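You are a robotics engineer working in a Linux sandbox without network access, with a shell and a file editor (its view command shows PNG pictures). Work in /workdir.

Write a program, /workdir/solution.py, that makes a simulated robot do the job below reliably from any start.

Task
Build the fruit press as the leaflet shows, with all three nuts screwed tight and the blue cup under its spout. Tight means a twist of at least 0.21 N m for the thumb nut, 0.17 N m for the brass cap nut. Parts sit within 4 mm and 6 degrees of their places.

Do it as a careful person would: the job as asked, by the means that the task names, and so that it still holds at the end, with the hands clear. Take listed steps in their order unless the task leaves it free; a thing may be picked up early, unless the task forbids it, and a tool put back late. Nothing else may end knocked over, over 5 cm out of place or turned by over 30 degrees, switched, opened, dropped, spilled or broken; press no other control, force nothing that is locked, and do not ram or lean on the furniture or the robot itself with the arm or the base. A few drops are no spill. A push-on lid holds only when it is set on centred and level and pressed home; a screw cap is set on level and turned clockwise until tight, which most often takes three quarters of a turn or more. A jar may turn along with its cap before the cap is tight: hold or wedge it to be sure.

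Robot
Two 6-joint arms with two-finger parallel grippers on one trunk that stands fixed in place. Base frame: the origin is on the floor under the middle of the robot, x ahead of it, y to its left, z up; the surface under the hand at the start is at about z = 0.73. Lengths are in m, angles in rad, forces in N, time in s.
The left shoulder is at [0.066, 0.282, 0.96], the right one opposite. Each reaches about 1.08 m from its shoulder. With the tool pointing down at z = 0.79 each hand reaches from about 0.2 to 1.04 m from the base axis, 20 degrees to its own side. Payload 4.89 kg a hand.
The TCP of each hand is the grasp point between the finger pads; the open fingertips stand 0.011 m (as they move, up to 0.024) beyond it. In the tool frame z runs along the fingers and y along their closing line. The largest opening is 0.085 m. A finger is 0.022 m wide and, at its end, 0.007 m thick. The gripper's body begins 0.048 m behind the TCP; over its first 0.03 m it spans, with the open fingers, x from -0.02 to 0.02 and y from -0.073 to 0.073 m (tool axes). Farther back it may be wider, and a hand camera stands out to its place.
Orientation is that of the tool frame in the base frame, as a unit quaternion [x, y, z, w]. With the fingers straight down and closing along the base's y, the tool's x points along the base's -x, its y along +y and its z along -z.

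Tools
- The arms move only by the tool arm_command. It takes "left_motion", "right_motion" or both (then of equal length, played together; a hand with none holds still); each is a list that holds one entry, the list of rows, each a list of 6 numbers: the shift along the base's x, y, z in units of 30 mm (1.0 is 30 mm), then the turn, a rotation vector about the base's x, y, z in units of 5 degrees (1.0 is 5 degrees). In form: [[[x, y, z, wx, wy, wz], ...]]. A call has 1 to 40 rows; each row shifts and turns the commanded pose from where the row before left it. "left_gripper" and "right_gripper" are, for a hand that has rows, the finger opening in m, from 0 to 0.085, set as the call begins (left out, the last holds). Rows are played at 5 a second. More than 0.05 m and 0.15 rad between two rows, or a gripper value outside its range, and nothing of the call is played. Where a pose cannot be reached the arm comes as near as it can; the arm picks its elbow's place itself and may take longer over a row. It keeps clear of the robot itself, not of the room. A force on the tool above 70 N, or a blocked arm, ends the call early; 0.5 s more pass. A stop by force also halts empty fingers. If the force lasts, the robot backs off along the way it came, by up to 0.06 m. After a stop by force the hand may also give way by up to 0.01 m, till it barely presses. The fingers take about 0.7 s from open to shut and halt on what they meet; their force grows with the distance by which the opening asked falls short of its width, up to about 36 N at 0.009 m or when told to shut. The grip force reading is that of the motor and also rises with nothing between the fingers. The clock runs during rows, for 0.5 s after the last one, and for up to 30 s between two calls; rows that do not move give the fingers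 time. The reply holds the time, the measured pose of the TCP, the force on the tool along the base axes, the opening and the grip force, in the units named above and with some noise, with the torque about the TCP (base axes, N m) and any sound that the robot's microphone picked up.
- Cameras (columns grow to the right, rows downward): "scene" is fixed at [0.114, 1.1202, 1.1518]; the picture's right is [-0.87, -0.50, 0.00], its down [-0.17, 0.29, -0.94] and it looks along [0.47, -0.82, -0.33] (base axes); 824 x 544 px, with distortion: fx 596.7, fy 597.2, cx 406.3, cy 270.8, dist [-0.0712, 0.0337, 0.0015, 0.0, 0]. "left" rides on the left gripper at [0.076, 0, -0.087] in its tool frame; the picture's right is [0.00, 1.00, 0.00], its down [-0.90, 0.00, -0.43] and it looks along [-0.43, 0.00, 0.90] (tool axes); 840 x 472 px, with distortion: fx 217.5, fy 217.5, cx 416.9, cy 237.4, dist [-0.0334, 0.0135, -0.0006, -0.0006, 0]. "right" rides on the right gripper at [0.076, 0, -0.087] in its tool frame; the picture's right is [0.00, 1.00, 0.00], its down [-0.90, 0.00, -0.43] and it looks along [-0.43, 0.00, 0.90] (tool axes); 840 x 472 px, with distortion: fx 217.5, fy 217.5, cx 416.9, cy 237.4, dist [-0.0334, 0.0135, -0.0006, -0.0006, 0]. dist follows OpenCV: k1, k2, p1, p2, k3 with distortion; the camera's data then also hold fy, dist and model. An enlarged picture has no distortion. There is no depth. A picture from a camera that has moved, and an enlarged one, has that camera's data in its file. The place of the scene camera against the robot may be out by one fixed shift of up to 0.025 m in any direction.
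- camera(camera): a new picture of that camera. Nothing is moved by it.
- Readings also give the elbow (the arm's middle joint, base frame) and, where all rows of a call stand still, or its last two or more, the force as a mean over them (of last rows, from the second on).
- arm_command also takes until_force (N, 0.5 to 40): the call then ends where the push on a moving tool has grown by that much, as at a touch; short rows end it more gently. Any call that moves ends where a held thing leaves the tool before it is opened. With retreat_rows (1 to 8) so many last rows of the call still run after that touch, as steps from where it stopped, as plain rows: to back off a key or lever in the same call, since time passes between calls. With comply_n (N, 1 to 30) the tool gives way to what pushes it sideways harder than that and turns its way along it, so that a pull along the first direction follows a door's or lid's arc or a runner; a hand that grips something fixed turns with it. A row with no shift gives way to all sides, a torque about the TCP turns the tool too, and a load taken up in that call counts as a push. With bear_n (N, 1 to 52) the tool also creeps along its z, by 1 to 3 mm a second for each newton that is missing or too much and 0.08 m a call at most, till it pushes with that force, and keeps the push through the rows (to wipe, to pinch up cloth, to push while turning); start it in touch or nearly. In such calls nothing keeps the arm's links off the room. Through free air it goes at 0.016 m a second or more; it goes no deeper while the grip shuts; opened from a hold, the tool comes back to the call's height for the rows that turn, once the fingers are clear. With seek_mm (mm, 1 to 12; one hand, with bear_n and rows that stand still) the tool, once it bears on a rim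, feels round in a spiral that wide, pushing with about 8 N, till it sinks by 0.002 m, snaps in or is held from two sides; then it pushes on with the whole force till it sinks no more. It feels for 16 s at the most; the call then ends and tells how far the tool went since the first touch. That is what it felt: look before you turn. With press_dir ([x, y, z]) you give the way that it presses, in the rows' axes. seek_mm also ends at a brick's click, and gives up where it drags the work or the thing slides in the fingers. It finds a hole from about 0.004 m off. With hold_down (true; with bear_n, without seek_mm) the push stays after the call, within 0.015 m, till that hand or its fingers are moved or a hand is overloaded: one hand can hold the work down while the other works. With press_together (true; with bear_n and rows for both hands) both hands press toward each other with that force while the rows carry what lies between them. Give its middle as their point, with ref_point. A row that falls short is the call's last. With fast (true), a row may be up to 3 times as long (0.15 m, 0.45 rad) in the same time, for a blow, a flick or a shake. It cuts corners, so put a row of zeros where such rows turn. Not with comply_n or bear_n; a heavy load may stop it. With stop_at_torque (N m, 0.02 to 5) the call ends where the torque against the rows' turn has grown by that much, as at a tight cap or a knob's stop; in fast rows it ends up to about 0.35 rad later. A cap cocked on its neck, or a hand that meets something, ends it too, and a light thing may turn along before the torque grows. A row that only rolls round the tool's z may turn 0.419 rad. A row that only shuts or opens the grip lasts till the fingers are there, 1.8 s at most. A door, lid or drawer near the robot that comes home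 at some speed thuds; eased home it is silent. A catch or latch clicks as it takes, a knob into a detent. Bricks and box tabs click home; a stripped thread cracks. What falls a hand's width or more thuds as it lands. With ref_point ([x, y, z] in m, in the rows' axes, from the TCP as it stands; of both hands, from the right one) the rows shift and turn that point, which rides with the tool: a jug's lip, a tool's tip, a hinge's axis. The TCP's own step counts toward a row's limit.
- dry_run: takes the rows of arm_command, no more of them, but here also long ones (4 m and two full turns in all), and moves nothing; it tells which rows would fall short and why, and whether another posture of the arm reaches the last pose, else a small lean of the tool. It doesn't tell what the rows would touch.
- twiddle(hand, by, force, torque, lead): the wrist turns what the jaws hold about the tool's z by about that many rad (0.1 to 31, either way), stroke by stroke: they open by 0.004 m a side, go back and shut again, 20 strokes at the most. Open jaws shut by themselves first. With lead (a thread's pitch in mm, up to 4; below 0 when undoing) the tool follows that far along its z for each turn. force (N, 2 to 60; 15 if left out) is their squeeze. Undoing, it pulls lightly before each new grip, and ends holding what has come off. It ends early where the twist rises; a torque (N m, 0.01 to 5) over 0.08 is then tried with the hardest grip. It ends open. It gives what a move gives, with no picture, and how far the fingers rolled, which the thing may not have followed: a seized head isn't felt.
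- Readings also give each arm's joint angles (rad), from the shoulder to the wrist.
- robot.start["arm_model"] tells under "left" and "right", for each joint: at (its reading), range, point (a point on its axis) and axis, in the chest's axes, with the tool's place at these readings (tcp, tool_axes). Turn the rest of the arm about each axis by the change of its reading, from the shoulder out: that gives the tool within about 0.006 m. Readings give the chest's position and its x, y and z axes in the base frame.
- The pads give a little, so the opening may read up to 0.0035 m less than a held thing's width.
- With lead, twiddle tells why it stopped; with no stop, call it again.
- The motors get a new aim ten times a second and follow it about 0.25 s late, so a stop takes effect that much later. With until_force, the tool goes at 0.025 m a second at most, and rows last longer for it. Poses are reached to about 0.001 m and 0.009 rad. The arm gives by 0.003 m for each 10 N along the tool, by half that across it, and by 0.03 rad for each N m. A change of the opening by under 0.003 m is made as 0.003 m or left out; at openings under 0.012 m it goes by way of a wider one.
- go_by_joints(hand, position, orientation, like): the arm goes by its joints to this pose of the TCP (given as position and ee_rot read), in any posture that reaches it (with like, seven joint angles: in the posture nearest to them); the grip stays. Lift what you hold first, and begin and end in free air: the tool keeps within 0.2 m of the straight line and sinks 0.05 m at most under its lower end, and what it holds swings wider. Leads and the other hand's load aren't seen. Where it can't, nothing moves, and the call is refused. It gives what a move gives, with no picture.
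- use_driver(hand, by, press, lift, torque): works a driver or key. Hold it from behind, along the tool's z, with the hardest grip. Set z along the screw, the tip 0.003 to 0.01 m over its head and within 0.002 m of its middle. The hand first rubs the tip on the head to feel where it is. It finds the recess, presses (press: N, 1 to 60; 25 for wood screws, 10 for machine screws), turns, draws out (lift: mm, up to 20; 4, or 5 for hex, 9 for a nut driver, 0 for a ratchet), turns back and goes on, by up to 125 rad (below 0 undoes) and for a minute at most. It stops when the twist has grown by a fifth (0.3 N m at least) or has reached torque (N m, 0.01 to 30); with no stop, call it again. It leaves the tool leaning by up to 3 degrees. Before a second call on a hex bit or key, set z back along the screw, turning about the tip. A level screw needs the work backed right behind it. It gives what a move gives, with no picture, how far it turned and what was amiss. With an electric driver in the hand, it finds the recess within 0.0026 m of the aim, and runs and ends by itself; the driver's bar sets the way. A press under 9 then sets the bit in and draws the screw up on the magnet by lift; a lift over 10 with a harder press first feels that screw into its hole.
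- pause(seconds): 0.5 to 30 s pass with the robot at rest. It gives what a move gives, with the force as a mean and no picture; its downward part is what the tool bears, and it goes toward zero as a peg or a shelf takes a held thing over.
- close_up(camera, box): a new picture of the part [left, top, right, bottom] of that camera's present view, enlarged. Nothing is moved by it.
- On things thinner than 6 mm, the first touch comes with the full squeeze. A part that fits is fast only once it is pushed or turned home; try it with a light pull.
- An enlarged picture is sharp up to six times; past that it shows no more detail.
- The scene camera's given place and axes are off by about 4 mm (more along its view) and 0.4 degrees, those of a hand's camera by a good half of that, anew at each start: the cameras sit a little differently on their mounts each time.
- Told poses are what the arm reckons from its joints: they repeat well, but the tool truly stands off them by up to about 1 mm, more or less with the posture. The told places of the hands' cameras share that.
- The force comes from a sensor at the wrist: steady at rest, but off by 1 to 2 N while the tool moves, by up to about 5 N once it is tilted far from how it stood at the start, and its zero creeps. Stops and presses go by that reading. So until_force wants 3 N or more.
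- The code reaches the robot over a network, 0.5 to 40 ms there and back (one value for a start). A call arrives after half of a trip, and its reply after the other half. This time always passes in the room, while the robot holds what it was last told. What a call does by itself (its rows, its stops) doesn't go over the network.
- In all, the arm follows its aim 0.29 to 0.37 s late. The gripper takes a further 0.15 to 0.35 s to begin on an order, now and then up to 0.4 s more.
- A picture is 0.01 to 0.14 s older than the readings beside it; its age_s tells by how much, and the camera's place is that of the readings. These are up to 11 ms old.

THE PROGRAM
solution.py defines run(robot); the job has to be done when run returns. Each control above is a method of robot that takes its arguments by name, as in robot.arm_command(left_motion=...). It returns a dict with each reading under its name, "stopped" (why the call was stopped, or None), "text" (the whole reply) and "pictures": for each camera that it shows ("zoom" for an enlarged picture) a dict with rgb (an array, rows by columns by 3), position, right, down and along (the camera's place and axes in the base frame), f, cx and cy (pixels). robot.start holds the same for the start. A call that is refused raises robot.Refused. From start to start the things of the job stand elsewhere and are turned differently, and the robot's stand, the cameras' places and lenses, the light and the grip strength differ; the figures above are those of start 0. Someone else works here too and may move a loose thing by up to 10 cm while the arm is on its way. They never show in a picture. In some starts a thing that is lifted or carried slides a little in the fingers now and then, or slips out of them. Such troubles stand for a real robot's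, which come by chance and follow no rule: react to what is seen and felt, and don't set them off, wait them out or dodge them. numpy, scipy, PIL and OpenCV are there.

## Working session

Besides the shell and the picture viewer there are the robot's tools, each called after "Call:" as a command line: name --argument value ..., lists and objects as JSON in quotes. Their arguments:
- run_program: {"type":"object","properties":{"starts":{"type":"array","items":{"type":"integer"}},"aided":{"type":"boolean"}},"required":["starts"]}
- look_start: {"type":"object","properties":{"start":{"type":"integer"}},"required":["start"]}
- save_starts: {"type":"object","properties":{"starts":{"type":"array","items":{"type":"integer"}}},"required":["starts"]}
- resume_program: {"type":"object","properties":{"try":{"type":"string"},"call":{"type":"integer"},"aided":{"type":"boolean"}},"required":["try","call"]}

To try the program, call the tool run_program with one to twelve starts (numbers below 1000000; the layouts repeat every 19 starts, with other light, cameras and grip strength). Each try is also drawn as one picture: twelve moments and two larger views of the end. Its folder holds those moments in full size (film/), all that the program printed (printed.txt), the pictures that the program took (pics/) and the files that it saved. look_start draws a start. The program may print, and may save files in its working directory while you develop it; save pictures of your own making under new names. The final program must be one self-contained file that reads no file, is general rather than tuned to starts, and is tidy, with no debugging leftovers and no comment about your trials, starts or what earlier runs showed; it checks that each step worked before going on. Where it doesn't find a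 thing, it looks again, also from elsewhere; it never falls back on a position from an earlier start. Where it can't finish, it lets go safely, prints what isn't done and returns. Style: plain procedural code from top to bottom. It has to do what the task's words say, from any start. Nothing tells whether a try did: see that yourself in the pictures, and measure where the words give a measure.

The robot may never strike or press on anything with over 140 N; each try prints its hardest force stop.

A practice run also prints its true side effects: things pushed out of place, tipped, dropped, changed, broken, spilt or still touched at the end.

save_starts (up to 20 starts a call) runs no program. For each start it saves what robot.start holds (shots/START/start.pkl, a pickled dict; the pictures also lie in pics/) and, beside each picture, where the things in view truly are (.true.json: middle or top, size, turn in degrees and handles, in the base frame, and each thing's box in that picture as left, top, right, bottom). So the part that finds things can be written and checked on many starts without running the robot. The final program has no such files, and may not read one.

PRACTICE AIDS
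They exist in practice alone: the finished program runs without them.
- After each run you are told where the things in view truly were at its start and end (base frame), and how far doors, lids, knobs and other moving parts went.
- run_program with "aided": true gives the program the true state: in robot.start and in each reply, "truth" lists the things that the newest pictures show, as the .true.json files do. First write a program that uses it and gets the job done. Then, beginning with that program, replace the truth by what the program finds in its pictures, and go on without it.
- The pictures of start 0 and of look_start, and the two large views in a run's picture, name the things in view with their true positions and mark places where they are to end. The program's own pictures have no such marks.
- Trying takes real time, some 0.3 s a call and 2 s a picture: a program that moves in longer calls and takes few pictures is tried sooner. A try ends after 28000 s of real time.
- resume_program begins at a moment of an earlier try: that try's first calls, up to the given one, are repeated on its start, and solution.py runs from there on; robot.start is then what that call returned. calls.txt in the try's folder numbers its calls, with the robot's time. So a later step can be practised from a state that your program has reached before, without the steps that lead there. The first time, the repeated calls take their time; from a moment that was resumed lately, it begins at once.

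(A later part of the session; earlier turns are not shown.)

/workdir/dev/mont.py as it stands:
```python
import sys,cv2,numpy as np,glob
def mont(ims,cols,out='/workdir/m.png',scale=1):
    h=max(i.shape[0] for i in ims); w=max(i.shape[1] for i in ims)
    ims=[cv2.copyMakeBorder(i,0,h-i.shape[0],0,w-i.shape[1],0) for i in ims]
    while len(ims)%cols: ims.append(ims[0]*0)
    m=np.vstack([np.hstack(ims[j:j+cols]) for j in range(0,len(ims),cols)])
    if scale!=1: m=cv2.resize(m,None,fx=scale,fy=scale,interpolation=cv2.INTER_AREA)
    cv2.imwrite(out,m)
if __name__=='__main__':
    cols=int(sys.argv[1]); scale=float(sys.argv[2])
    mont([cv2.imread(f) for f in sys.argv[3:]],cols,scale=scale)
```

View /workdir/m.png

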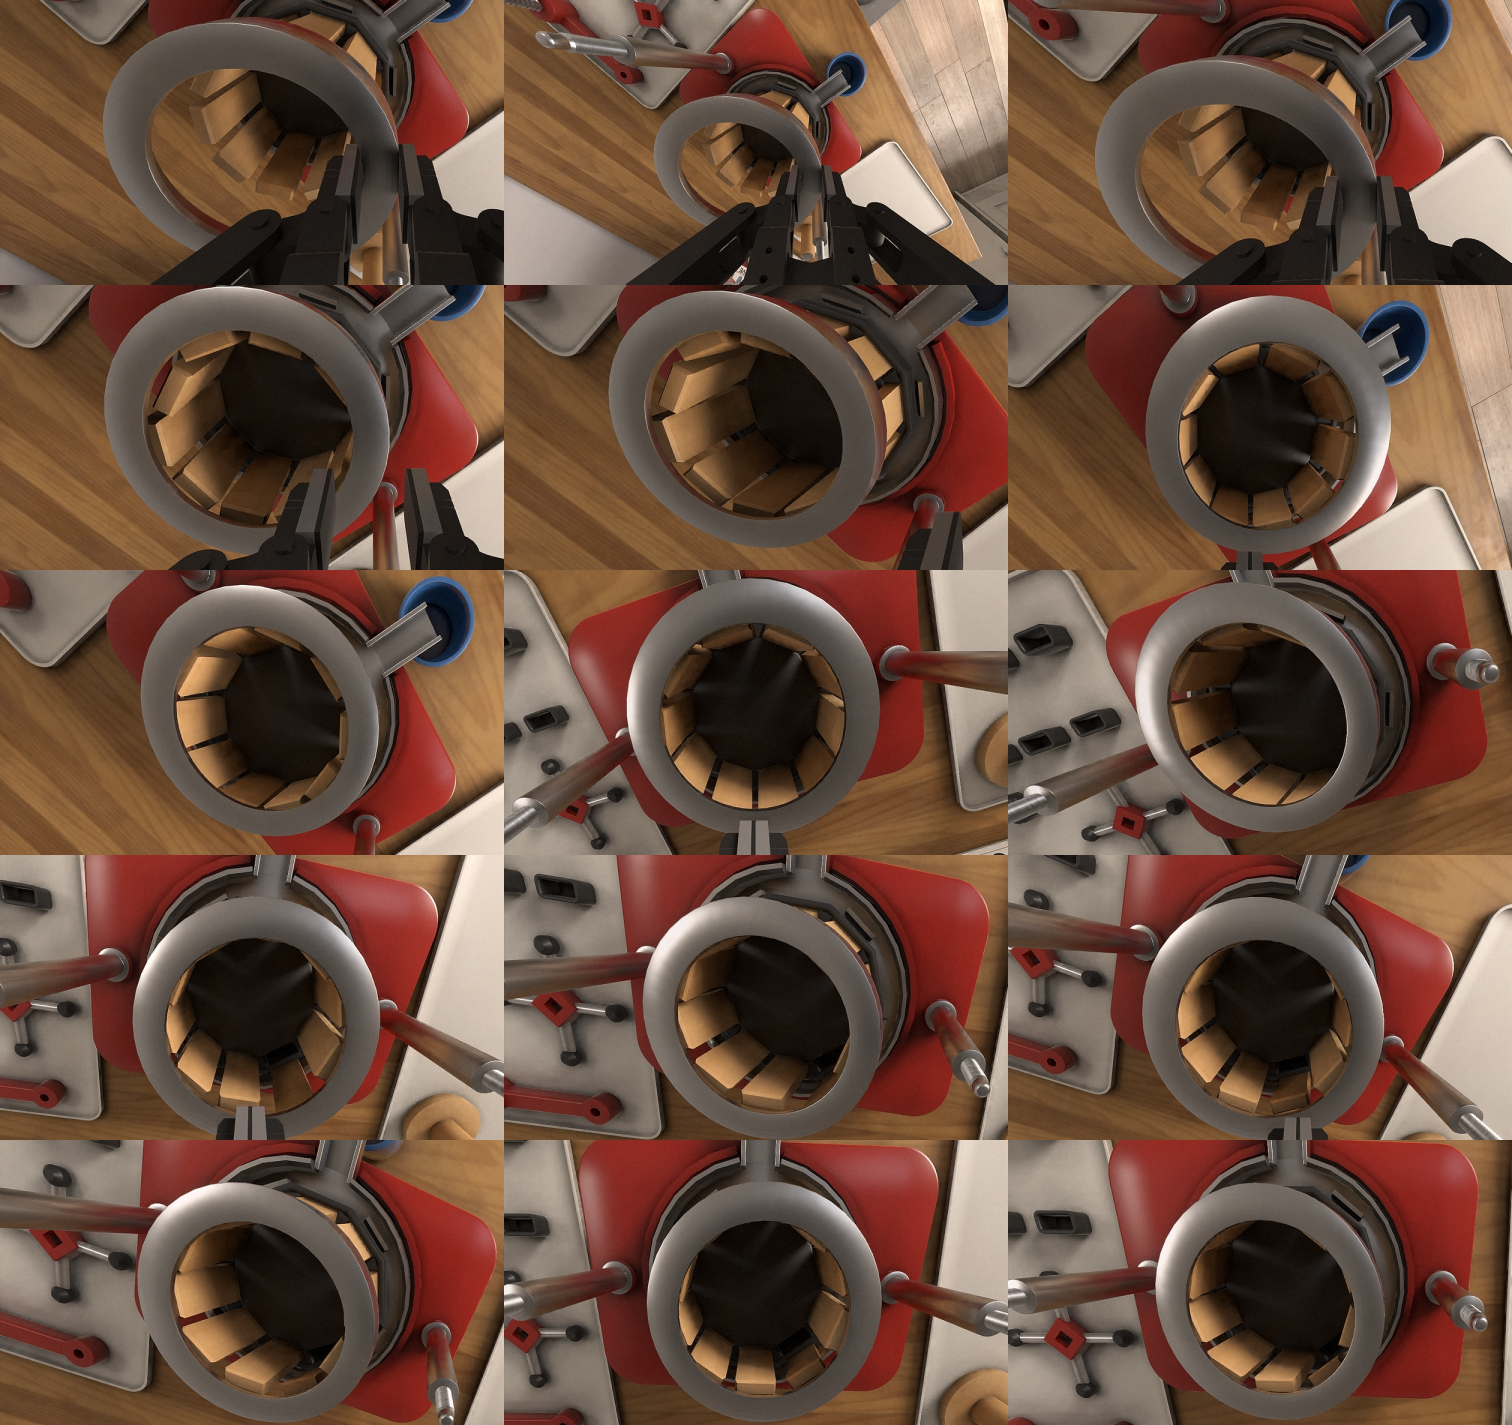

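```bash
cd /workdir; P=runs/060_start110/pics; python dev/mont.py 3 0.6 $(for n in 359 361 367 369 375 377 383 385 390 392 398 400; do echo $P/${n}_zoom.png; done); cp m.png m1.png;  P=runs/060_start109/pics; python dev/mont.py 3 0.6 $(for n in 355 357 363 365 372 374 379 381 387 389 394 396; do echo $P/${n}_zoom.png; done)
```

```text
(no output)
```

View /workdir/m1.png

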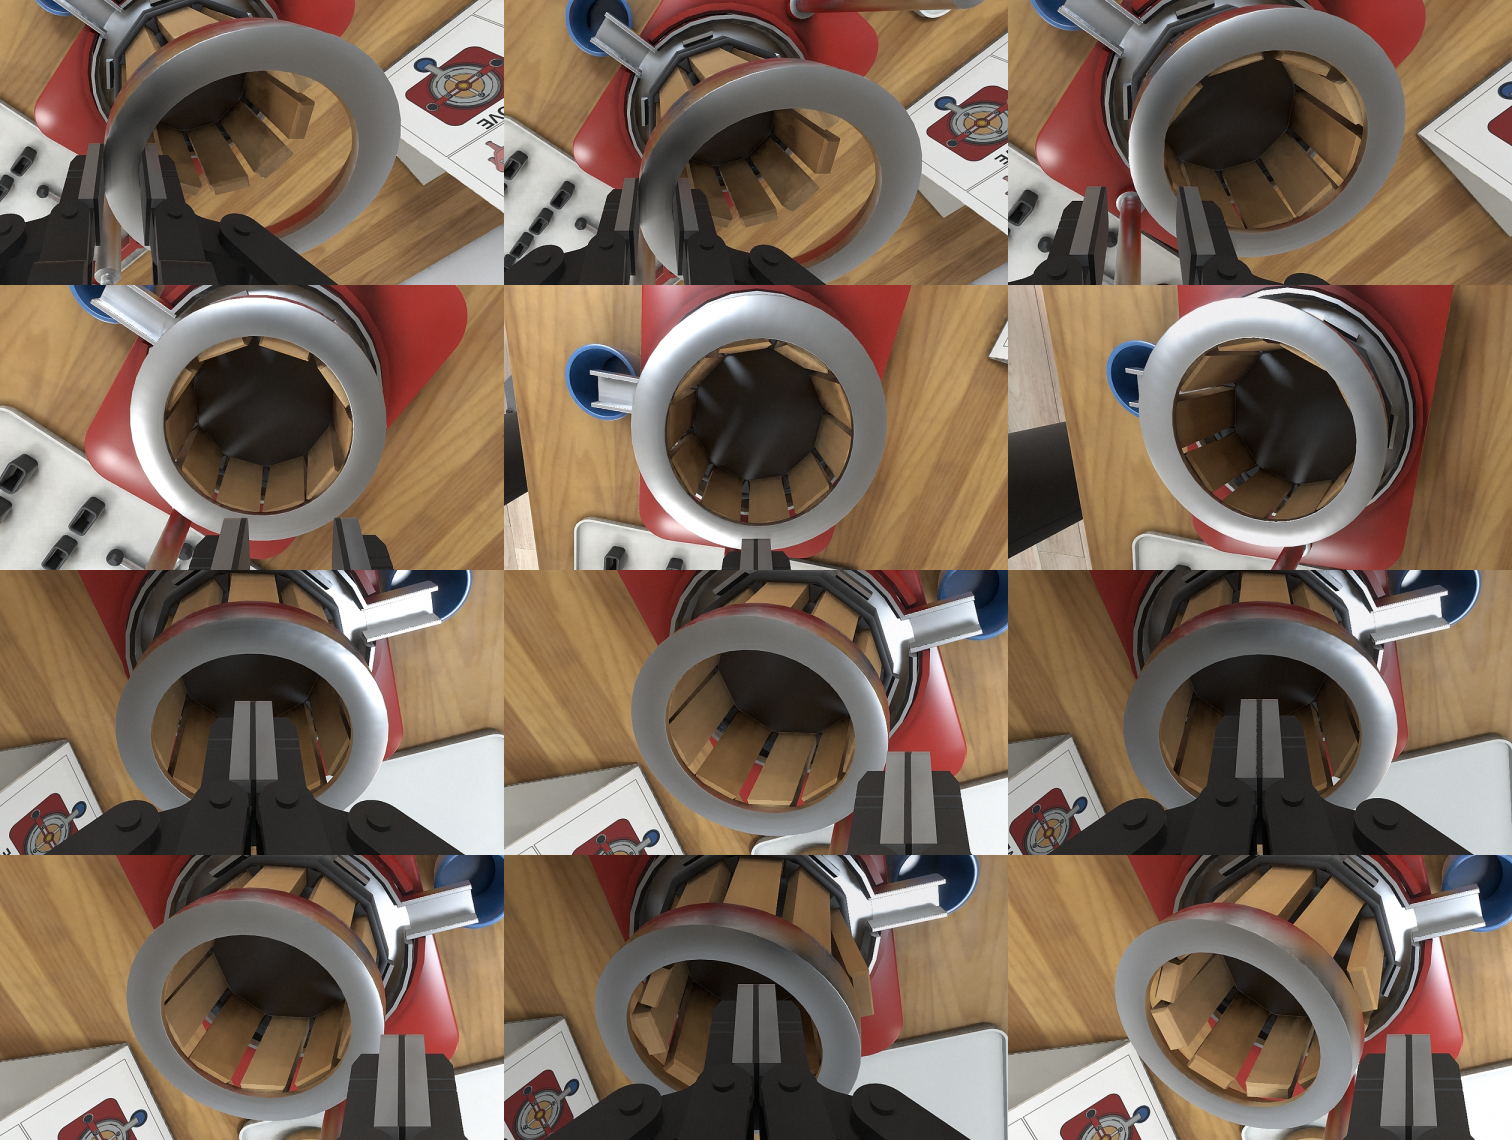

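View /workdir/m.png

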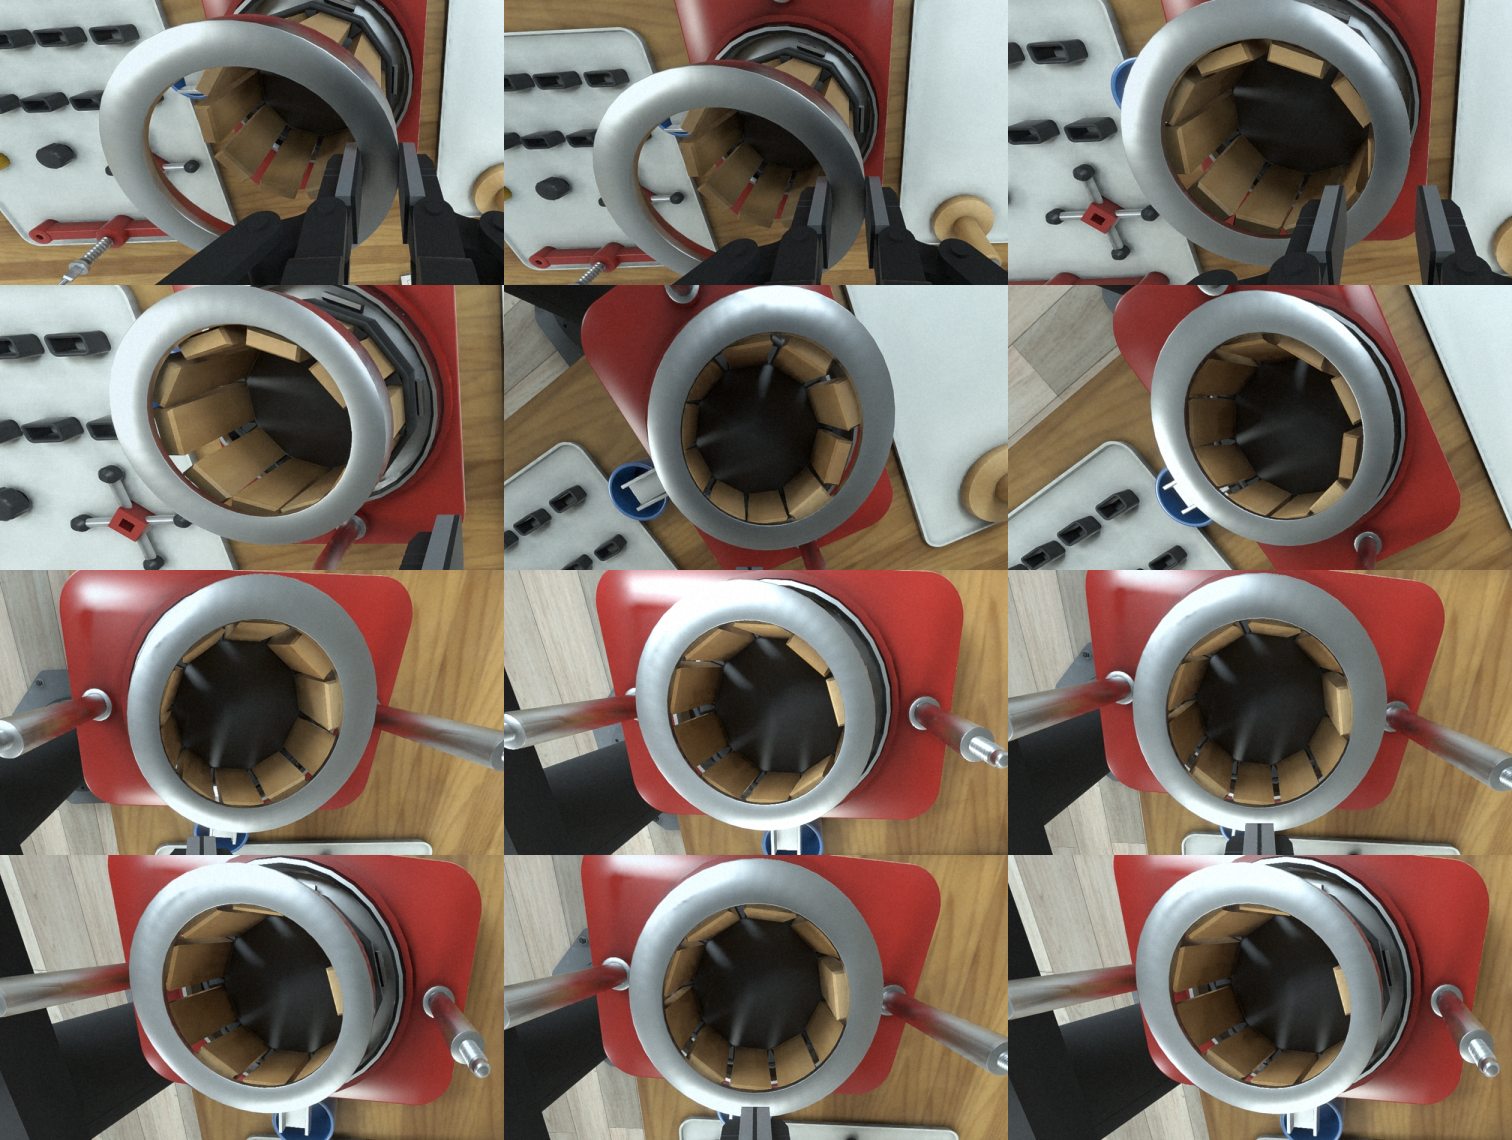

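```bash
cd /workdir; for d in runs/04[4-9]_* runs/05*; do if [ -f $d/log.txt ] && grep -q "STEP 13" $d/log.txt; then echo "== $d $(grep 'STEP 13' $d/log.txt)"; awk '/STEP 13/{f=1} /STEP 14/{f=0} f' $d/log.txt | grep -E "hold|down|measured hoop|pressed|SETBACK" | tail -n +2 | cut -c1-70 | head -9 | tr '\n' ';' | sed 's/  */ /g; s/measured hoop/M/g'; echo; fi; done | cut -c1-520
```

```text
== runs/044_start57 STEP 13 after call 349 real 776
 hold [0.4 -0.2 0.8 | -0.3 -0.2 -0.0] 0.75 0.75 0.75; down [0.0 -0.4 11.3 | 0.1 -0.1 -0.3]; M [-3.7 -4.7 7.3 | 4.1 -2.1 0.0] 0.71 z 158.33; down [-1.3 -3.4 11.2 | 3.3 -1.7 0.0]; down [0.5 0.3 2.3 | -0.4 0.2 -0.1]; M [-3.6 -1.2 3.8 | -1.8 -4.2 -0.0] 0.74 z 154.82; down [-2.9 1.3 8.2 | -2.1 -3.7 0.1]; down [1.0 0.6 2.7 | -0.1 0.1 0.0]; M [-1.8 -0.7 1.5 | -0.2 -1.9 0.0] 0.77 z 152.55;
== runs/044_start59 STEP 13 after call 349 real 690
 hold [-0.1 0.3 -0.4 | -0.1 0.1 0.0] 0.76 0.76 0.76; down [0.1 0.0 10.3 | 0.1 0.0 -0.1]; M [-5.1 2.4 6.4 | -1.7 -4.8 0.0] 0.76 z 157.38; down [-3.1 -0.2 10.9 | -0.8 -3.6 -0.5]; down [0.4 0.4 3.8 | 0.1 0.8 0.2]; M [-3.9 3.5 2.7 | -2.4 0.5 0.0] 0.75 z 153.66; down [0.4 1.4 4.9 | -1.1 0.7 0.4]; down [0.7 -0.5 2.7 | -0.2 -0.3 -0.4]; M [1.1 2.8 1.5 | -1.7 0.4 0.0] 0.75 z 152.54;
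== runs/044_start60 STEP 13 after call 308 real 574
 hold [-0.2 -1.1 0.5 | -0.5 -0.2 -0.0] 0.73 0.73 0.73; down [0.5 -0.1 9.7 | 0.3 0.2 0.1]; M [-5.5 0.1 4.7 | -1.7 -5.7 -0.0] 0.72 z 155.71; down [-3.5 0.7 10.1 | -1.4 -4.8 -0.1]; down [0.8 0.3 2.9 | 0.7 0.8 -0.2]; M [-4.2 -0.4 1.7 | -1.3 -1.5 -0.0] 0.78 z 152.71; down [-1.3 0.5 4.0 | -1.2 -1.3 0.3]; down [-0.3 -0.3 2.4 | 0.2 -0.1 -0.4]; M [-0.3 1.7 1.2 | -1.4 0.2 -0.0] 0.75 z 152.18;
== runs/044_start62 STEP 13 after call 307 real 564
 hold [-1.1 0.3 -0.1 | -0.5 -0.0 0.0] 0.76 0.76 0.76; down [-0.3 0.6 11.5 | 0.1 0.2 -0.7]; M [4.8 3.4 7.9 | -2.5 4.2 0.0] 0.75 z 158.86; down [-0.5 -0.2 10.0 | -0.1 0.4 -0.4]; down [0.5 0.8 1.8 | 0.1 0.1 -0.3]; M [3.0 3.9 1.8 | -1.7 -1.1 0.0] 0.79 z 152.77; down [-0.4 0.9 3.2 | -1.1 -0.8 -0.4]; down [-0.5 -1.2 1.6 | 0.6 0.4 -0.4]; M [-1.3 1.7 1.3 | -0.6 -1.3 -0.0] 0.77 z 152.28;
== runs/044_start63 STEP 13 after call 307 real 585
 hold [-0.6 0.7 0.1 | -0.6 -0.7 -0.0] 0.73 0.73 0.73; down [0.5 0.5 10.0 | 0.8 0.6 -0.2]; M [-5.7 -1.4 -2.0 | -9.3 -6.2 -0.0] 0.23 z 149.01;SETBACK the hoop is not where it should be call 328; M [-0.2 0.1 0.2 | -0.0 0.0 0.0] 0.71 z 158.92; hold [1.2 -2.0 -0.3 | -8.2 -5.3 0.0] 0.25 0.7 0.7;SETBACK the hoop is not in the fingers any more call 357;SETBACK the hoop is nowhere to be seen call 444; M [0.7 -0.6 -0.7 | -0.2 0.2 0.0] 0.73 z 157.88;
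== runs/044_start65 STEP 13 after call 307 real 586
 hold [0.0 -0.2 0.2 | 0.1 0.1 -0.0] 0.73 0.73 0.73; down [-0.3 -0.4 10.2 | -0.2 -0.3 0.1]; M [-1.3 -4.5 7.6 | 4.3 -2.0 0.0] 0.68 z 158.58; down [-1.8 -2.8 11.7 | 3.5 -1.7 -0.3]; down [0.4 -0.3 4.1 | -1.0 0.0 0.1]; M [-1.1 0.5 3.4 | -2.4 -2.1 -0.0] 0.64 z 154.37; down [0.3 1.1 0.6 | -1.6 -0.7 -0.1]; down [1.0 -0.3 0.1 | -0.8 -0.1 -0.2]; M [1.4 -0.5 0.5 | -0.1 -0.3 -0.0] 0.71 z 151.48;
== runs/044_start66 STEP 13 after call 325 real 620
 hold [0.0 -0.2 0.2 | -0.0 -0.3 0.0] 0.75 0.75 0.75; down [0.6 0.3 10.7 | -0.1 -0.0 -0.1]; M [-4.6 -2.2 6.9 | 1.4 -4.1 0.0] 0.73 z 157.93; down [-2.2 -0.6 10.8 | 1.3 -3.3 -0.1]; down [0.2 -0.0 1.3 | -0.2 0.5 -0.0]; M [-1.7 0.4 2.2 | -1.8 -1.6 0.0] 0.76 z 153.21; down [0.2 -0.3 0.2 | -0.1 -0.7 -0.2]; down [0.9 -1.1 0.0 | 0.6 -0.0 -0.2]; M [1.4 0.1 0.5 | -0.4 -0.3 -0.0] 0.77 z 151.48;
== runs/044_start68 STEP 13 after call 353 real 674
 hold [0.2 0.6 0.9 | 0.2 -0.5 0.0] 0.78 0.78 0.78; down [0.4 -0.4 11.2 | -0.1 0.2 0.1]; M [-2.7 1.6 1.8 | -1.1 -2.7 0.0] 0.7 z 152.85; down [-0.9 0.8 2.6 | -1.1 -1.3 0.3]; down [-0.3 -0.5 2.0 | -0.0 1.0 0.2]; M [-2.9 0.6 1.3 | -0.1 -1.7 0.0] 0.75 z 152.3; down [-1.2 0.4 2.1 | -1.0 -1.0 -0.2]; down [0.6 -0.2 1.5 | -0.6 0.5 -0.2]; M [-1.7 2.0 1.0 | -0.9 -1.0 -0.0] 0.71 z 151.96;
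== runs/044_start69 STEP 13 after call 307 real 575
 hold [-0.5 0.1 0.1 | -0.1 -0.1 -0.0] 0.79 0.79 0.79; down [0.0 0.3 10.4 | 0.3 -0.5 0.2]; M [2.0 4.2 5.6 | -0.5 0.4 -0.0] 0.28 z 156.63;SETBACK the hoop is not where it should be call 329; M [0.0 -0.1 0.2 | -0.1 0.2 -0.0] 0.8 z 158.74; hold [4.7 -7.3 -3.6 | -12.3 -6.2 0.1] 0.2 0.22 0.75; down [0.1 0.7 13.6 | 0.3 -0.3 0.1]; hold [-0.5 0.7 -1.6 | 2.4 2.8 0.4] 0.56 0.75 0.75; down [-0.2 0.5 11.1 | 0.3 -0.3 0.1];
== runs/044_start71 STEP 13 after call 307 real 593
 hold [-1.2 -0.8 0.2 | -0.1 0.0 0.0] 0.72 0.72 0.72; down [0.2 0.2 10.5 | 0.1 0.2 0.5]; M [-5.5 3.4 4.0 | -1.9 -4.4 0.0] 0.71 z 155.01; down [-2.9 1.3 8.6 | -1.4 -3.2 0.2]; down [1.7 0.2 3.6 | 0.5 0.5 0.2]; M [0.9 5.0 2.9 | -2.0 2.3 0.0] 0.78 z 153.92; down [2.3 1.1 5.3 | -1.0 1.5 0.2]; down [0.4 -0.0 1.7 | 0.3 -0.7 0.2]; M [0.3 4.8 1.0 | -1.3 -0.5 0.0] 0.78 z 152.01;
== runs/044_start77 STEP 13 after call 307 real 600
 hold [-1.3 0.6 0.1 | -0.2 -0.5 0.0] 0.78 0.78 0.27; down [0.4 0.6 10.2 | 0.1 0.1 0.2]; M [4.3 4.1 3.1 | -1.9 2.4 0.0] 0.75 z 154.11; down [1.5 1.3 4.4 | -1.1 1.8 0.3]; down [0.4 0.5 0.4 | 0.3 -0.7 0.3]; M [0.1 0.5 0.6 | -0.3 -0.2 -0.0] 0.8 z 151.58;
== runs/045_start63 STEP 13 after call 307 real 342
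 hold [-0.6 0.1 -0.0 | -0.6 -0.7 -0.0] 0.73 0.74 0.74; hold [0.0 -0.1 0.7 | -0.8 0.2 0.0] 0.71 0.71 0.71; hold [3.9 -0.7 5.4 | -4.5 -14.5 0.7] 0.15 0.24 0.36; down [0.9 0.3 29.8 | -0.8 -0.4 -0.1];
== runs/046_start63 STEP 13 after call 307 real 0
 hold [-0.8 0.9 0.2 | -0.6 -0.7 -0.0] 0.73 0.73 0.73;
== runs/049_start63 STEP 13 after call 307 real 0
 hold [-0.9 0.6 -0.1 | -0.4 -0.7 -0.0] 0.73 0.73 0.73; down [0.6 0.7 10.8 | 0.9 0.5 -0.3];
== runs/050_start71 STEP 13 after call 307 real 341
 hold [-1.2 -0.5 -0.2 | 0.0 0.0 0.0] 0.74 0.74 0.74; down [0.2 0.4 11.4 | 0.1 -0.3 0.3]; M [4.7 4.2 7.6 | -2.9 3.4 -0.0] 0.77 z 158.61; pressed [1.6 -0.5 1.9 | -0.5 -1.0 0.4]; M [2.7 4.3 0.7 | -0.8 0.2 -0.0] 0.8 z 151.7; pressed [1.7 0.2 0.9 | -0.2 -0.4 -0.1]; M [3.3 4.8 0.3 | 0.1 -0.2 -0.0] 0.72 z 151.32; pressed [2.1 0.1 1.1 | 0.1 -0.5 -0.1]; M [3.1 3.6 0.5 | -0.0 -0.3 -0.0] 0.75 z 151.45;
== runs/051_start71 STEP 13 after call 307 real 0
 hold [-1.0 -0.9 0.3 | -0.1 0.2 0.0] 0.74 0.74 0.74; down [1.0 -0.2 11.2 | -0.1 -0.2 0.4]; M [-0.7 5.5 0.3 | 0.1 -0.3 -0.0] 0.75 z 151.33; pressed 8 [-0.1 0.0 -0.4 | 0.0 0.0 0.4] [-0.2, 0.2, -0.1]; M [-2.4 2.6 1.0 | -0.1 -1.1 -0.0] 0.74 z 152.03; pressed 30 [1.1 -1.0 13.3 | 0.0 -0.3 0.2] [-0.3, -0.3, 2.5]; M [1.0 2.7 1.0 | -0.3 0.6 -0.0] 0.79 z 151.99; pressed 8 [0.5 -0.2 -0.4 | 0.0 0.2 -0.0] [0.1, 1.0, -0.5]; M [0.9 2.1 1.0 | -0.4 0.9 -0.0] 0.8 z 152.04;
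== runs/052_start69 STEP 13 after call 307 real 364
 hold [-0.7 0.1 0.2 | -0.7 -0.3 -0.0] 0.79 0.79 0.79; down [-0.3 0.2 10.3 | 0.1 0.1 0.2]; M [-5.2 0.2 6.4 | -1.1 -4.9 0.0] 0.71 z 157.39; pressed 30 [1.3 -1.3 13.9 | 0.0 0.1 0.0] [0.1, 0.3, 2.3]; M [-2.7 -0.7 0.6 | -0.3 -0.8 0.0] 0.79 z 151.56; pressed 8 [-0.2 0.0 0.5 | -0.1 -0.2 0.1] [-1.0, 0.6, -0.8]; M [-1.6 -0.5 0.7 | -0.3 -0.6 -0.0] 0.73 z 151.72;
== runs/053_start83 STEP 13 after call 412 real 2775
 hold [0.6 0.3 0.4 | -0.2 -0.8 -0.0] 0.78 0.78 0.78; down [0.3 0.1 10.6 | 0.5 0.5 -0.1]; M [-3.4 4.1 3.7 | -3.1 -2.5 0.0] 0.8 z 154.68; pressed 30 [1.0 -1.7 13.0 | 0.5 -0.1 -0.2] [-0.6, -1.1, 27.9]; M [-1.6 2.7 0.4 | -0.4 0.1 -0.0] 0.68 z 151.42; pressed 8 [0.5 -0.0 -0.3 | 1.0 0.4 -0.2] [0.6, 1.2, -0.1]; M [0.0 -0.2 0.6 | -0.5 -0.2 -0.0] 0.81 z 151.56;
== runs/056_start91 STEP 13 after call 532 real 1226
```

```bash
cd /workdir; cat src/40_room.py; sed -n 1,200p src/30_vision.py
```

```text
# ---------------------------------------------------------------- room for the arms

DOWN = np.diag([-1.0, 1.0, -1.0, 1.0])
MAP_CELL, MAP_CORNER, MAP_SIZE = 0.002, np.array([0.0, -0.8]), (600, 900)
UPPER_ARM, FOREARM, LINK_RADIUS = 0.425, 0.392, 0.064
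BALL = lathe([(np.sin(a), -np.cos(a)) for a in (0.15, 0.4, 0.65, 0.9, 1.15, 1.5)], sides=17)


def cells(points):
    """Rows and columns of these points on the maps."""
    column, row = np.clip(np.round((points[:, :2] - MAP_CORNER) / MAP_CELL), 0, np.subtract(MAP_SIZE, 1)).T
    return row.astype(np.int32), column.astype(np.int32)


def disc(radius):
    return cv2.getStructuringElement(cv2.MORPH_ELLIPSE, (2 * round(radius / MAP_CELL) + 1,) * 2)


def height_map(margin, *without, ground=False):
    """The top of everything that is known, widened by margin; with ground, only of what reaches down to the table."""
    things = tuple((name, T.tobytes()) for name, T in WORLD.items() if name not in without)
    return drawn_map(things, STATE["table"], margin, ground)


@lru_cache(12)
def drawn_map(things, table, margin, ground):
    heights = np.full(MAP_SIZE[::-1], table, np.float32)
    solids = [apply(np.frombuffer(T).reshape(4, 4), solid) for name, T in things for solid in model_of(name)["solids"]]
    for corners in sorted(solids, key=lambda c: c[:, 2].max()):
        if not ground or corners[:, 2].min() < table + 0.05:
            cv2.fillConvexPoly(heights, cv2.convexHull(np.c_[cells(corners)[::-1]]), float(corners[:, 2].max()))
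    return cv2.dilate(heights, disc(margin))


@lru_cache(None)
def hand_points(width_mm):
    """Points all over the surface of the gripper and its camera, in the tool frame."""
    points = []
    for model in (hand_shape(width_mm), CAMERA_BODY):
        for corners, planes in zip(model["solids"], model["bodies"]):
            axes = [np.linspace(a, b, int((b - a) / 0.005) + 2) for a, b in zip(corners.min(0), corners.max(0))]
            grid = np.stack(np.meshgrid(*axes), -1).reshape(-1, 3)
            depth = -(grid @ planes[:, :3].T + planes[:, 3]).max(1)
            points += [corners, grid[(depth > -1e-6) & (depth < 0.003)]]
    return np.vstack(points)


def heading(hand, point):
    """The direction of the arm's plane while its wrist is over this point."""
    d = point[:2] - BASE[hand][:2]
    return np.arctan2(d[1], d[0]) + SIDE[hand] * np.arcsin(min(1, 0.134 / norm(d)))


def posture(hand, T):
    """The tool's lean (a rotation vector) and roll, both against the arm's heading."""
    M = frame(yaw=-heading(hand, T[:3, 3] - 0.242 * T[:3, 2])) @ T @ DOWN
    return turn_between(frame(yaw=yaw_of(M)), M), yaw_of(M)


def arm_points(hand, T, spare=0.003):
    """Points on the underside of wrist and forearm, or None if the pose is not within reach with this to spare."""
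    centre = T[:3, 3] - 0.242 * T[:3, 2]
    ahead, left, up = frame(yaw=heading(hand, centre))[:3, :3].T
    axis = np.cross(T[:3, 2], left)
    inner = centre - 0.1 * axis / norm(axis)
    outer = inner + 0.127 * SIDE[hand] * left
    r, h = (outer - BASE[hand]) @ ahead, (outer - BASE[hand]) @ up
    span = np.hypot(r, h)
    lean, roll = posture(hand, T)
    if not 0.16 < span < UPPER_ARM + FOREARM - spare or abs(roll) > 2.9 - norm(lean) / 2:
        return None
    if any(norm((T[:3, 3] - base)[:2]) < (0.23 if side == hand else 0.34) for side, base in BASE.items()):
        return None
    rise = np.arctan2(h, r) + np.arccos((UPPER_ARM ** 2 + span ** 2 - FOREARM ** 2) / (2 * UPPER_ARM * span))
    elbow = BASE[hand] + UPPER_ARM * (np.cos(rise) * ahead + np.sin(rise) * up)
    line = np.vstack([np.linspace(centre, inner, 8), np.linspace(inner, outer, 10)]
                     + [np.linspace(outer, elbow, 28) + out * SIDE[hand] * left for out in (-0.01, 0.02)])
    return (line[:, None] + BALL * (LINK_RADIUS + STATE["wary"])).reshape(-1, 3)


def headroom(hand, T, width, heights, load=None, ground=None):
    """The least height of arm, hand and load (name, pose in the tool) over the map; -inf if out of reach.

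    With a ground map, that one counts for what is lower than the stand's plate."""
    arm = arm_points(hand, T)
    if arm is None:
        return -np.inf
    points = [arm, apply(T, hand_points(round(width * 1000)))]
    if load:
        points.append(apply(T @ load[1], np.vstack([model_of(load[0])[key] for key in ("points", "corners")])))
    points = np.vstack(points)
    tops = heights[cells(points)]
    if ground is not None:
        tops = np.where(points[:, 2] < STATE["table"] + UNDERSIDE / 1000 - 0.004, ground[cells(points)], tops)
    return (points[:, 2] - tops).min()


def poses_between(hand, start, goal):
    """Poses along the straight line, with the roll kept inside the wrist's range."""
    (lean0, roll0), (lean1, roll1) = posture(hand, start), posture(hand, goal)
    wrist0, wrist1 = (T[:3, 3] - 0.242 * T[:3, 2] for T in (start, goal))
    turn = abs(roll1 - roll0 + heading(hand, wrist1) - heading(hand, wrist0)) + norm(lean1 - lean0)
    count = int(max(apart(start, goal) / 0.035, turn / 0.125)) + 1
    return [frame(start[:3, 3] + s * (goal - start)[:3, 3], heading(hand, wrist0 + s * (wrist1 - wrist0)))
            @ twist(np.r_[0, 0, 0, lean0 + s * (lean1 - lean0)]) @ frame(yaw=roll0 + s * (roll1 - roll0)) @ DOWN
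            for s in np.linspace(0, 1, count + 1)]


def route(hand, start, goal, width, load=None, margins=(0.024, 0.018, 0.012)):
    """Poses that rise from start, pass over everything and end straight above goal; None if there are none."""
    line = poses_between(hand, start, goal)
    for margin in margins:
        heights = height_map(margin)
        lifts = np.zeros(len(line))
        for _ in range(2):
            lifts += [np.clip(1.5 * margin - 0.011 - headroom(hand, shifted(T, dz=dz), width, heights, load), 0, 1)
                      for T, dz in zip(line, lifts)]
        least = lifts + [T[2, 3] for T in line]
        z = np.minimum(np.maximum.accumulate(least), np.maximum.accumulate(least[::-1])[::-1])
        z = np.maximum(z, np.maximum(np.r_[z[1:], 0], np.r_[0, z[:-1]]))
        choices = [[shifted(T, dz=height - T[2, 3]) for height in np.linspace(high, low, 6)]
                   for T, high, low in zip(line, z, least)]
        poses = [next((T for T in choice if arm_points(hand, T) is not None), None) for choice in choices]
        if all(T is not None for T in poses):
            return poses
    return None

# ---------------------------------------------------------------- fitting shapes to pictures

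NUDGES = [twist(1e-5 * axis) for axis in np.eye(6)]
FAR, NEAR = (0.008, 0.005, 0.003, 0.0015, 0.0008, 0.0005), (0.003, 0.0015, 0.0008, 0.0005)


def camera_of(view):
    return view["told"] @ MOUNT[view["hand"]]


def pixels(view, camera, points):
    q = (points - camera[:3, 3]) @ camera[:3, :3]
    depth = np.maximum(q[..., 2], 1e-3)
    x, y = q[..., 0] / depth, q[..., 1] / depth
    if "dist" in view:
        k1, k2, p1, p2 = view["dist"][:4]
        r2 = np.minimum(x * x + y * y, 6.0)
        gain = 1 + k1 * r2 + k2 * r2 * r2
        x, y = x * gain + 2 * p1 * x * y + p2 * (r2 + 2 * x * x), y * gain + p1 * (r2 + 2 * y * y) + 2 * p2 * x * y
    return np.stack([view["cx"] + view["f"] * x, view["cy"] + view.get("fy", view["f"]) * y], -1)


def outer_edges(model, eye):
    """Which of the model's edge points are on an outline or a crease for an eye at this place in its frame."""
    rays = (eye - model["points"]) / norm(eye - model["points"], axis=1)[:, None]
    f1, f2, along = ((rays * model[key]).sum(1) for key in ("n1", "n2", "tangents"))
    crease = (model["n1"] * model["n2"]).sum(1) < 0.85
    drawn = ((f1 * f2 < 0) | ((f1 > 0) & (f2 > 0) & crease)) & (np.abs(along) < 0.95)
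    drawn[drawn] = ~hidden((model["points"] + 1e-4 * (model["n1"] + model["n2"]))[drawn], eye, model)
    return drawn


def visible_edges(view, model, T, others):
    """Indices of the model's edge points that this view should show."""
    camera, points = camera_of(view), apply(T, model["points"] + 1e-4 * (model["n1"] + model["n2"]))
    foot = np.clip(points[:, 2].min(initial=1), STATE["table"], STATE["table"] + TRAY_TOP)
    drawn = outer_edges(model, apply(inv(T), camera[:3, 3])) & (points[:, 2] > foot + 0.003)
    uv = pixels(view, camera, points)
    rows, columns = view["rgb"].shape[:2]
    index = np.flatnonzero(drawn & (uv > 5).all(1) & (uv < (columns - 6, rows - 6)).all(1))
    index = index[view["fresh"][uv[index, 1].astype(int), uv[index, 0].astype(int)] > 0]
    for other, W in list(others) + view["fingers"]:
        local = apply(inv(W), np.vstack([points[index], camera[:3, 3]]))
        index = index[~hidden(local[:-1], local[-1], other)]
    return index


def without_known(view, things):
    """The view with the edges that these things account for masked out."""
    camera, fresh = camera_of(view), view["fresh"].copy()
    for k, (model, T) in enumerate(things):
        index = visible_edges(view, model, T, things[:k] + things[k + 1:])
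        for point, along in zip(apply(T, model["points"][index]), 0.003 * model["tangents"][index] @ T[:3, :3].T):
            a, b = pixels(view, camera, np.array([point - along, point + along])).round().astype(int).tolist()
            cv2.line(fresh, a, b, 0, 2 + int(0.002 * view["f"] / ((point - camera[:3, 3]) @ camera[:3, 2])))
    return dict(view, fresh=fresh, fields={})


def edge_candidates(view, uv, normals, step):
    """The strongest colour edges along each normal: their offsets in pixels and their weights."""
    blur = round(max(0.8, 0.6 * step) * 2) / 2
    if blur not in view["blurred"]:
        view["blurred"][blur] = cv2.GaussianBlur(view["rgb"].astype(np.float32), (0, 0), blur)
    offsets = np.arange(-15, 16) * step
    profile = 0
    for side in (-2.0, 0.0, 2.0):
        line = uv[:, None] + offsets[None, :, None] * normals[:, None] + side * (normals[:, ::-1] * (1, -1))[:, None]
        profile = profile + cv2.remap(view["blurred"][blur], line.astype(np.float32), None, cv2.INTER_LINEAR,
                                      borderMode=cv2.BORDER_REPLICATE) / 3
    change = profile[:, 2:] - profile[:, :-2]
    slope = norm(change - 0.5 * change.mean(2, keepdims=True), axis=2) / (profile[:, 1:-1].mean(2) + 60)
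    before, here, after = slope[:, :-2], slope[:, 1:-1], slope[:, 2:]
    peaks = np.where((here > before) & (here >= after), here, 0)
    exact = offsets[2:-2] + step * 0.5 * (after - before) / np.maximum(2 * here - before - after, 1e-9)
    best = np.argsort(-peaks, axis=1)[:, :4]
    strength = np.take_along_axis(peaks, best, 1)
    weights = strength ** 3 / (strength ** 3 + 0.03 ** 3) * np.sqrt(strength / (strength[:, :1] + 1e-9))
    return np.where(strength > 0, np.take_along_axis(exact, best, 1), 0), weights


def measure_edges(view, points, tangents, reach):
    """Looks for edges within reach (m) across these world points."""
    camera = camera_of(view)
    uv = pixels(view, camera, points)
    along = pixels(view, camera, points + 1e-4 * tangents) - uv
    normals = along[:, ::-1] * (1, -1) / (norm(along, axis=1)[:, None] + 1e-12)
    scale = view["f"] / np.median((points - camera[:3, 3]) @ camera[:3, 2])
    step = max(0.6, reach * scale / 12)
    return (uv, normals, step, scale) + edge_candidates(view, uv, normals, step)


def solve_edges(jacobian, offsets, weights, widths, prior, x):
    """The step that lays the most points on edges, each point choosing softly among its candidates."""
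    dx = np.zeros(len(x))
    for shrink in (1.0, 1.0, 0.7, 0.7, 0.5, 0.5, 0.35, 0.35):
        width = np.maximum(widths * shrink, 0.9)[:, None]
        w = weights * np.exp(-0.5 * ((offsets - (jacobian @ dx)[:, None]) / width) ** 2)
        w = w / (w.sum(1, keepdims=True) + 0.25) / width ** 2
        H = (jacobian * w.sum(1)[:, None]).T @ jacobian + np.diag(prior ** -2.0)
        dx = np.linalg.solve(H, jacobian.T @ (w * offsets).sum(1) - x / prior ** 2)
    return dx


def fit_all(views, things, slack, reaches, others=(), mount=None, pivot=np.eye(4)):
    """Adjusts the poses of things, a list of (model, pose), and with mount that hand's camera too.

    slack gives how far a pose may move along and about the axes of pivot, a frame in the thing's own.
    Returns the poses and their scores."""
    count = 6 * len(things)
    prior = np.maximum(np.r_[np.tile(slack, len(things)), [0.002] * 3 + [0.004] * 3], 1e-7)
    x = np.zeros(count + 6)
    first_mount = MOUNT[mount] if mount else None
    poses = [T for _, T in things]
    for reach in reaches:
        blocks = []
        for view in views:
            camera = camera_of(view)
            for k, (model, _) in enumerate(things):
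                T = poses[k]
                rest = [(m, W) for j, ((m, _), W) in enumerate(zip(things, poses)) if j != k]
                index = visible_edges(view, model, T, list(others) + rest)
                if len(index) < 6:
                    continue
                P = model["points"][index]
                uv, normals, step, _, offsets, weights = measure_edges(
                    view, apply(T, P), model["tangents"][index] @ T[:3, :3].T, reach)
                J = np.zeros((len(P), len(x)))
                for i, nudge in enumerate(NUDGES):
                    if slack[i]:
                        moved = apply(T @ pivot @ nudge @ inv(pivot), P)
                        J[:, 6 * k + i] = ((pixels(view, camera, moved) - uv) * normals).sum(1) / 1e-5
                    if mount:
                        J[:, count + i] = ((pixels(view, camera @ nudge, apply(T, P)) - uv) * normals).sum(1) / 1e-5
                blocks.append((J, offsets, weights, np.full(len(P), 5 * step if step > 0.6 else 2.0)))
        if not blocks:
            return poses, [0.0] * len(things)
        x += solve_edges(*map(np.concatenate, zip(*blocks)), prior, x)
        poses = [T @ pivot @ twist(x[6 * k:6 * k + 6]) @ inv(pivot) for k, (_, T) in enumerate(things)]
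        if mount:
            MOUNT[mount] = first_mount @ twist(x[count:])
    placed = [(model, T) for (model, _), T in zip(things, poses)]
    return poses, [score(views, *placed[k], list(others) + placed[:k] + placed[k + 1:]) for k in range(len(placed))]


def fit(views, model, T, slack, reaches, others=(), pivot=np.eye(4)):
    slack = np.multiply(slack, [1, 1, 1, 1, 1, model["symmetry"] > 0])
    poses, scores = fit_all(views, [(model, T)], slack, reaches, others, pivot=pivot)
    return poses[0], scores[0]


def score(views, model, T, others=()):
    """The share of the model's visible edge points that lie on an edge in the pictures."""
    hits = [np.zeros(0)]
    for view in views:
        index = visible_edges(view, model, T, others)
        if len(index) >= 6:
            _, _, _, scale, offsets, weights = measure_edges(
                view, apply(T, model["points"][index]), model["tangents"][index] @ T[:3, :3].T, 0)
            hits.append((weights * np.exp(-0.5 * (offsets / max(1.0, 0.0003 * scale)) ** 2)).max(1))
    hits = np.concatenate(hits)
    return hits.sum() / (len(hits) + 5)
```

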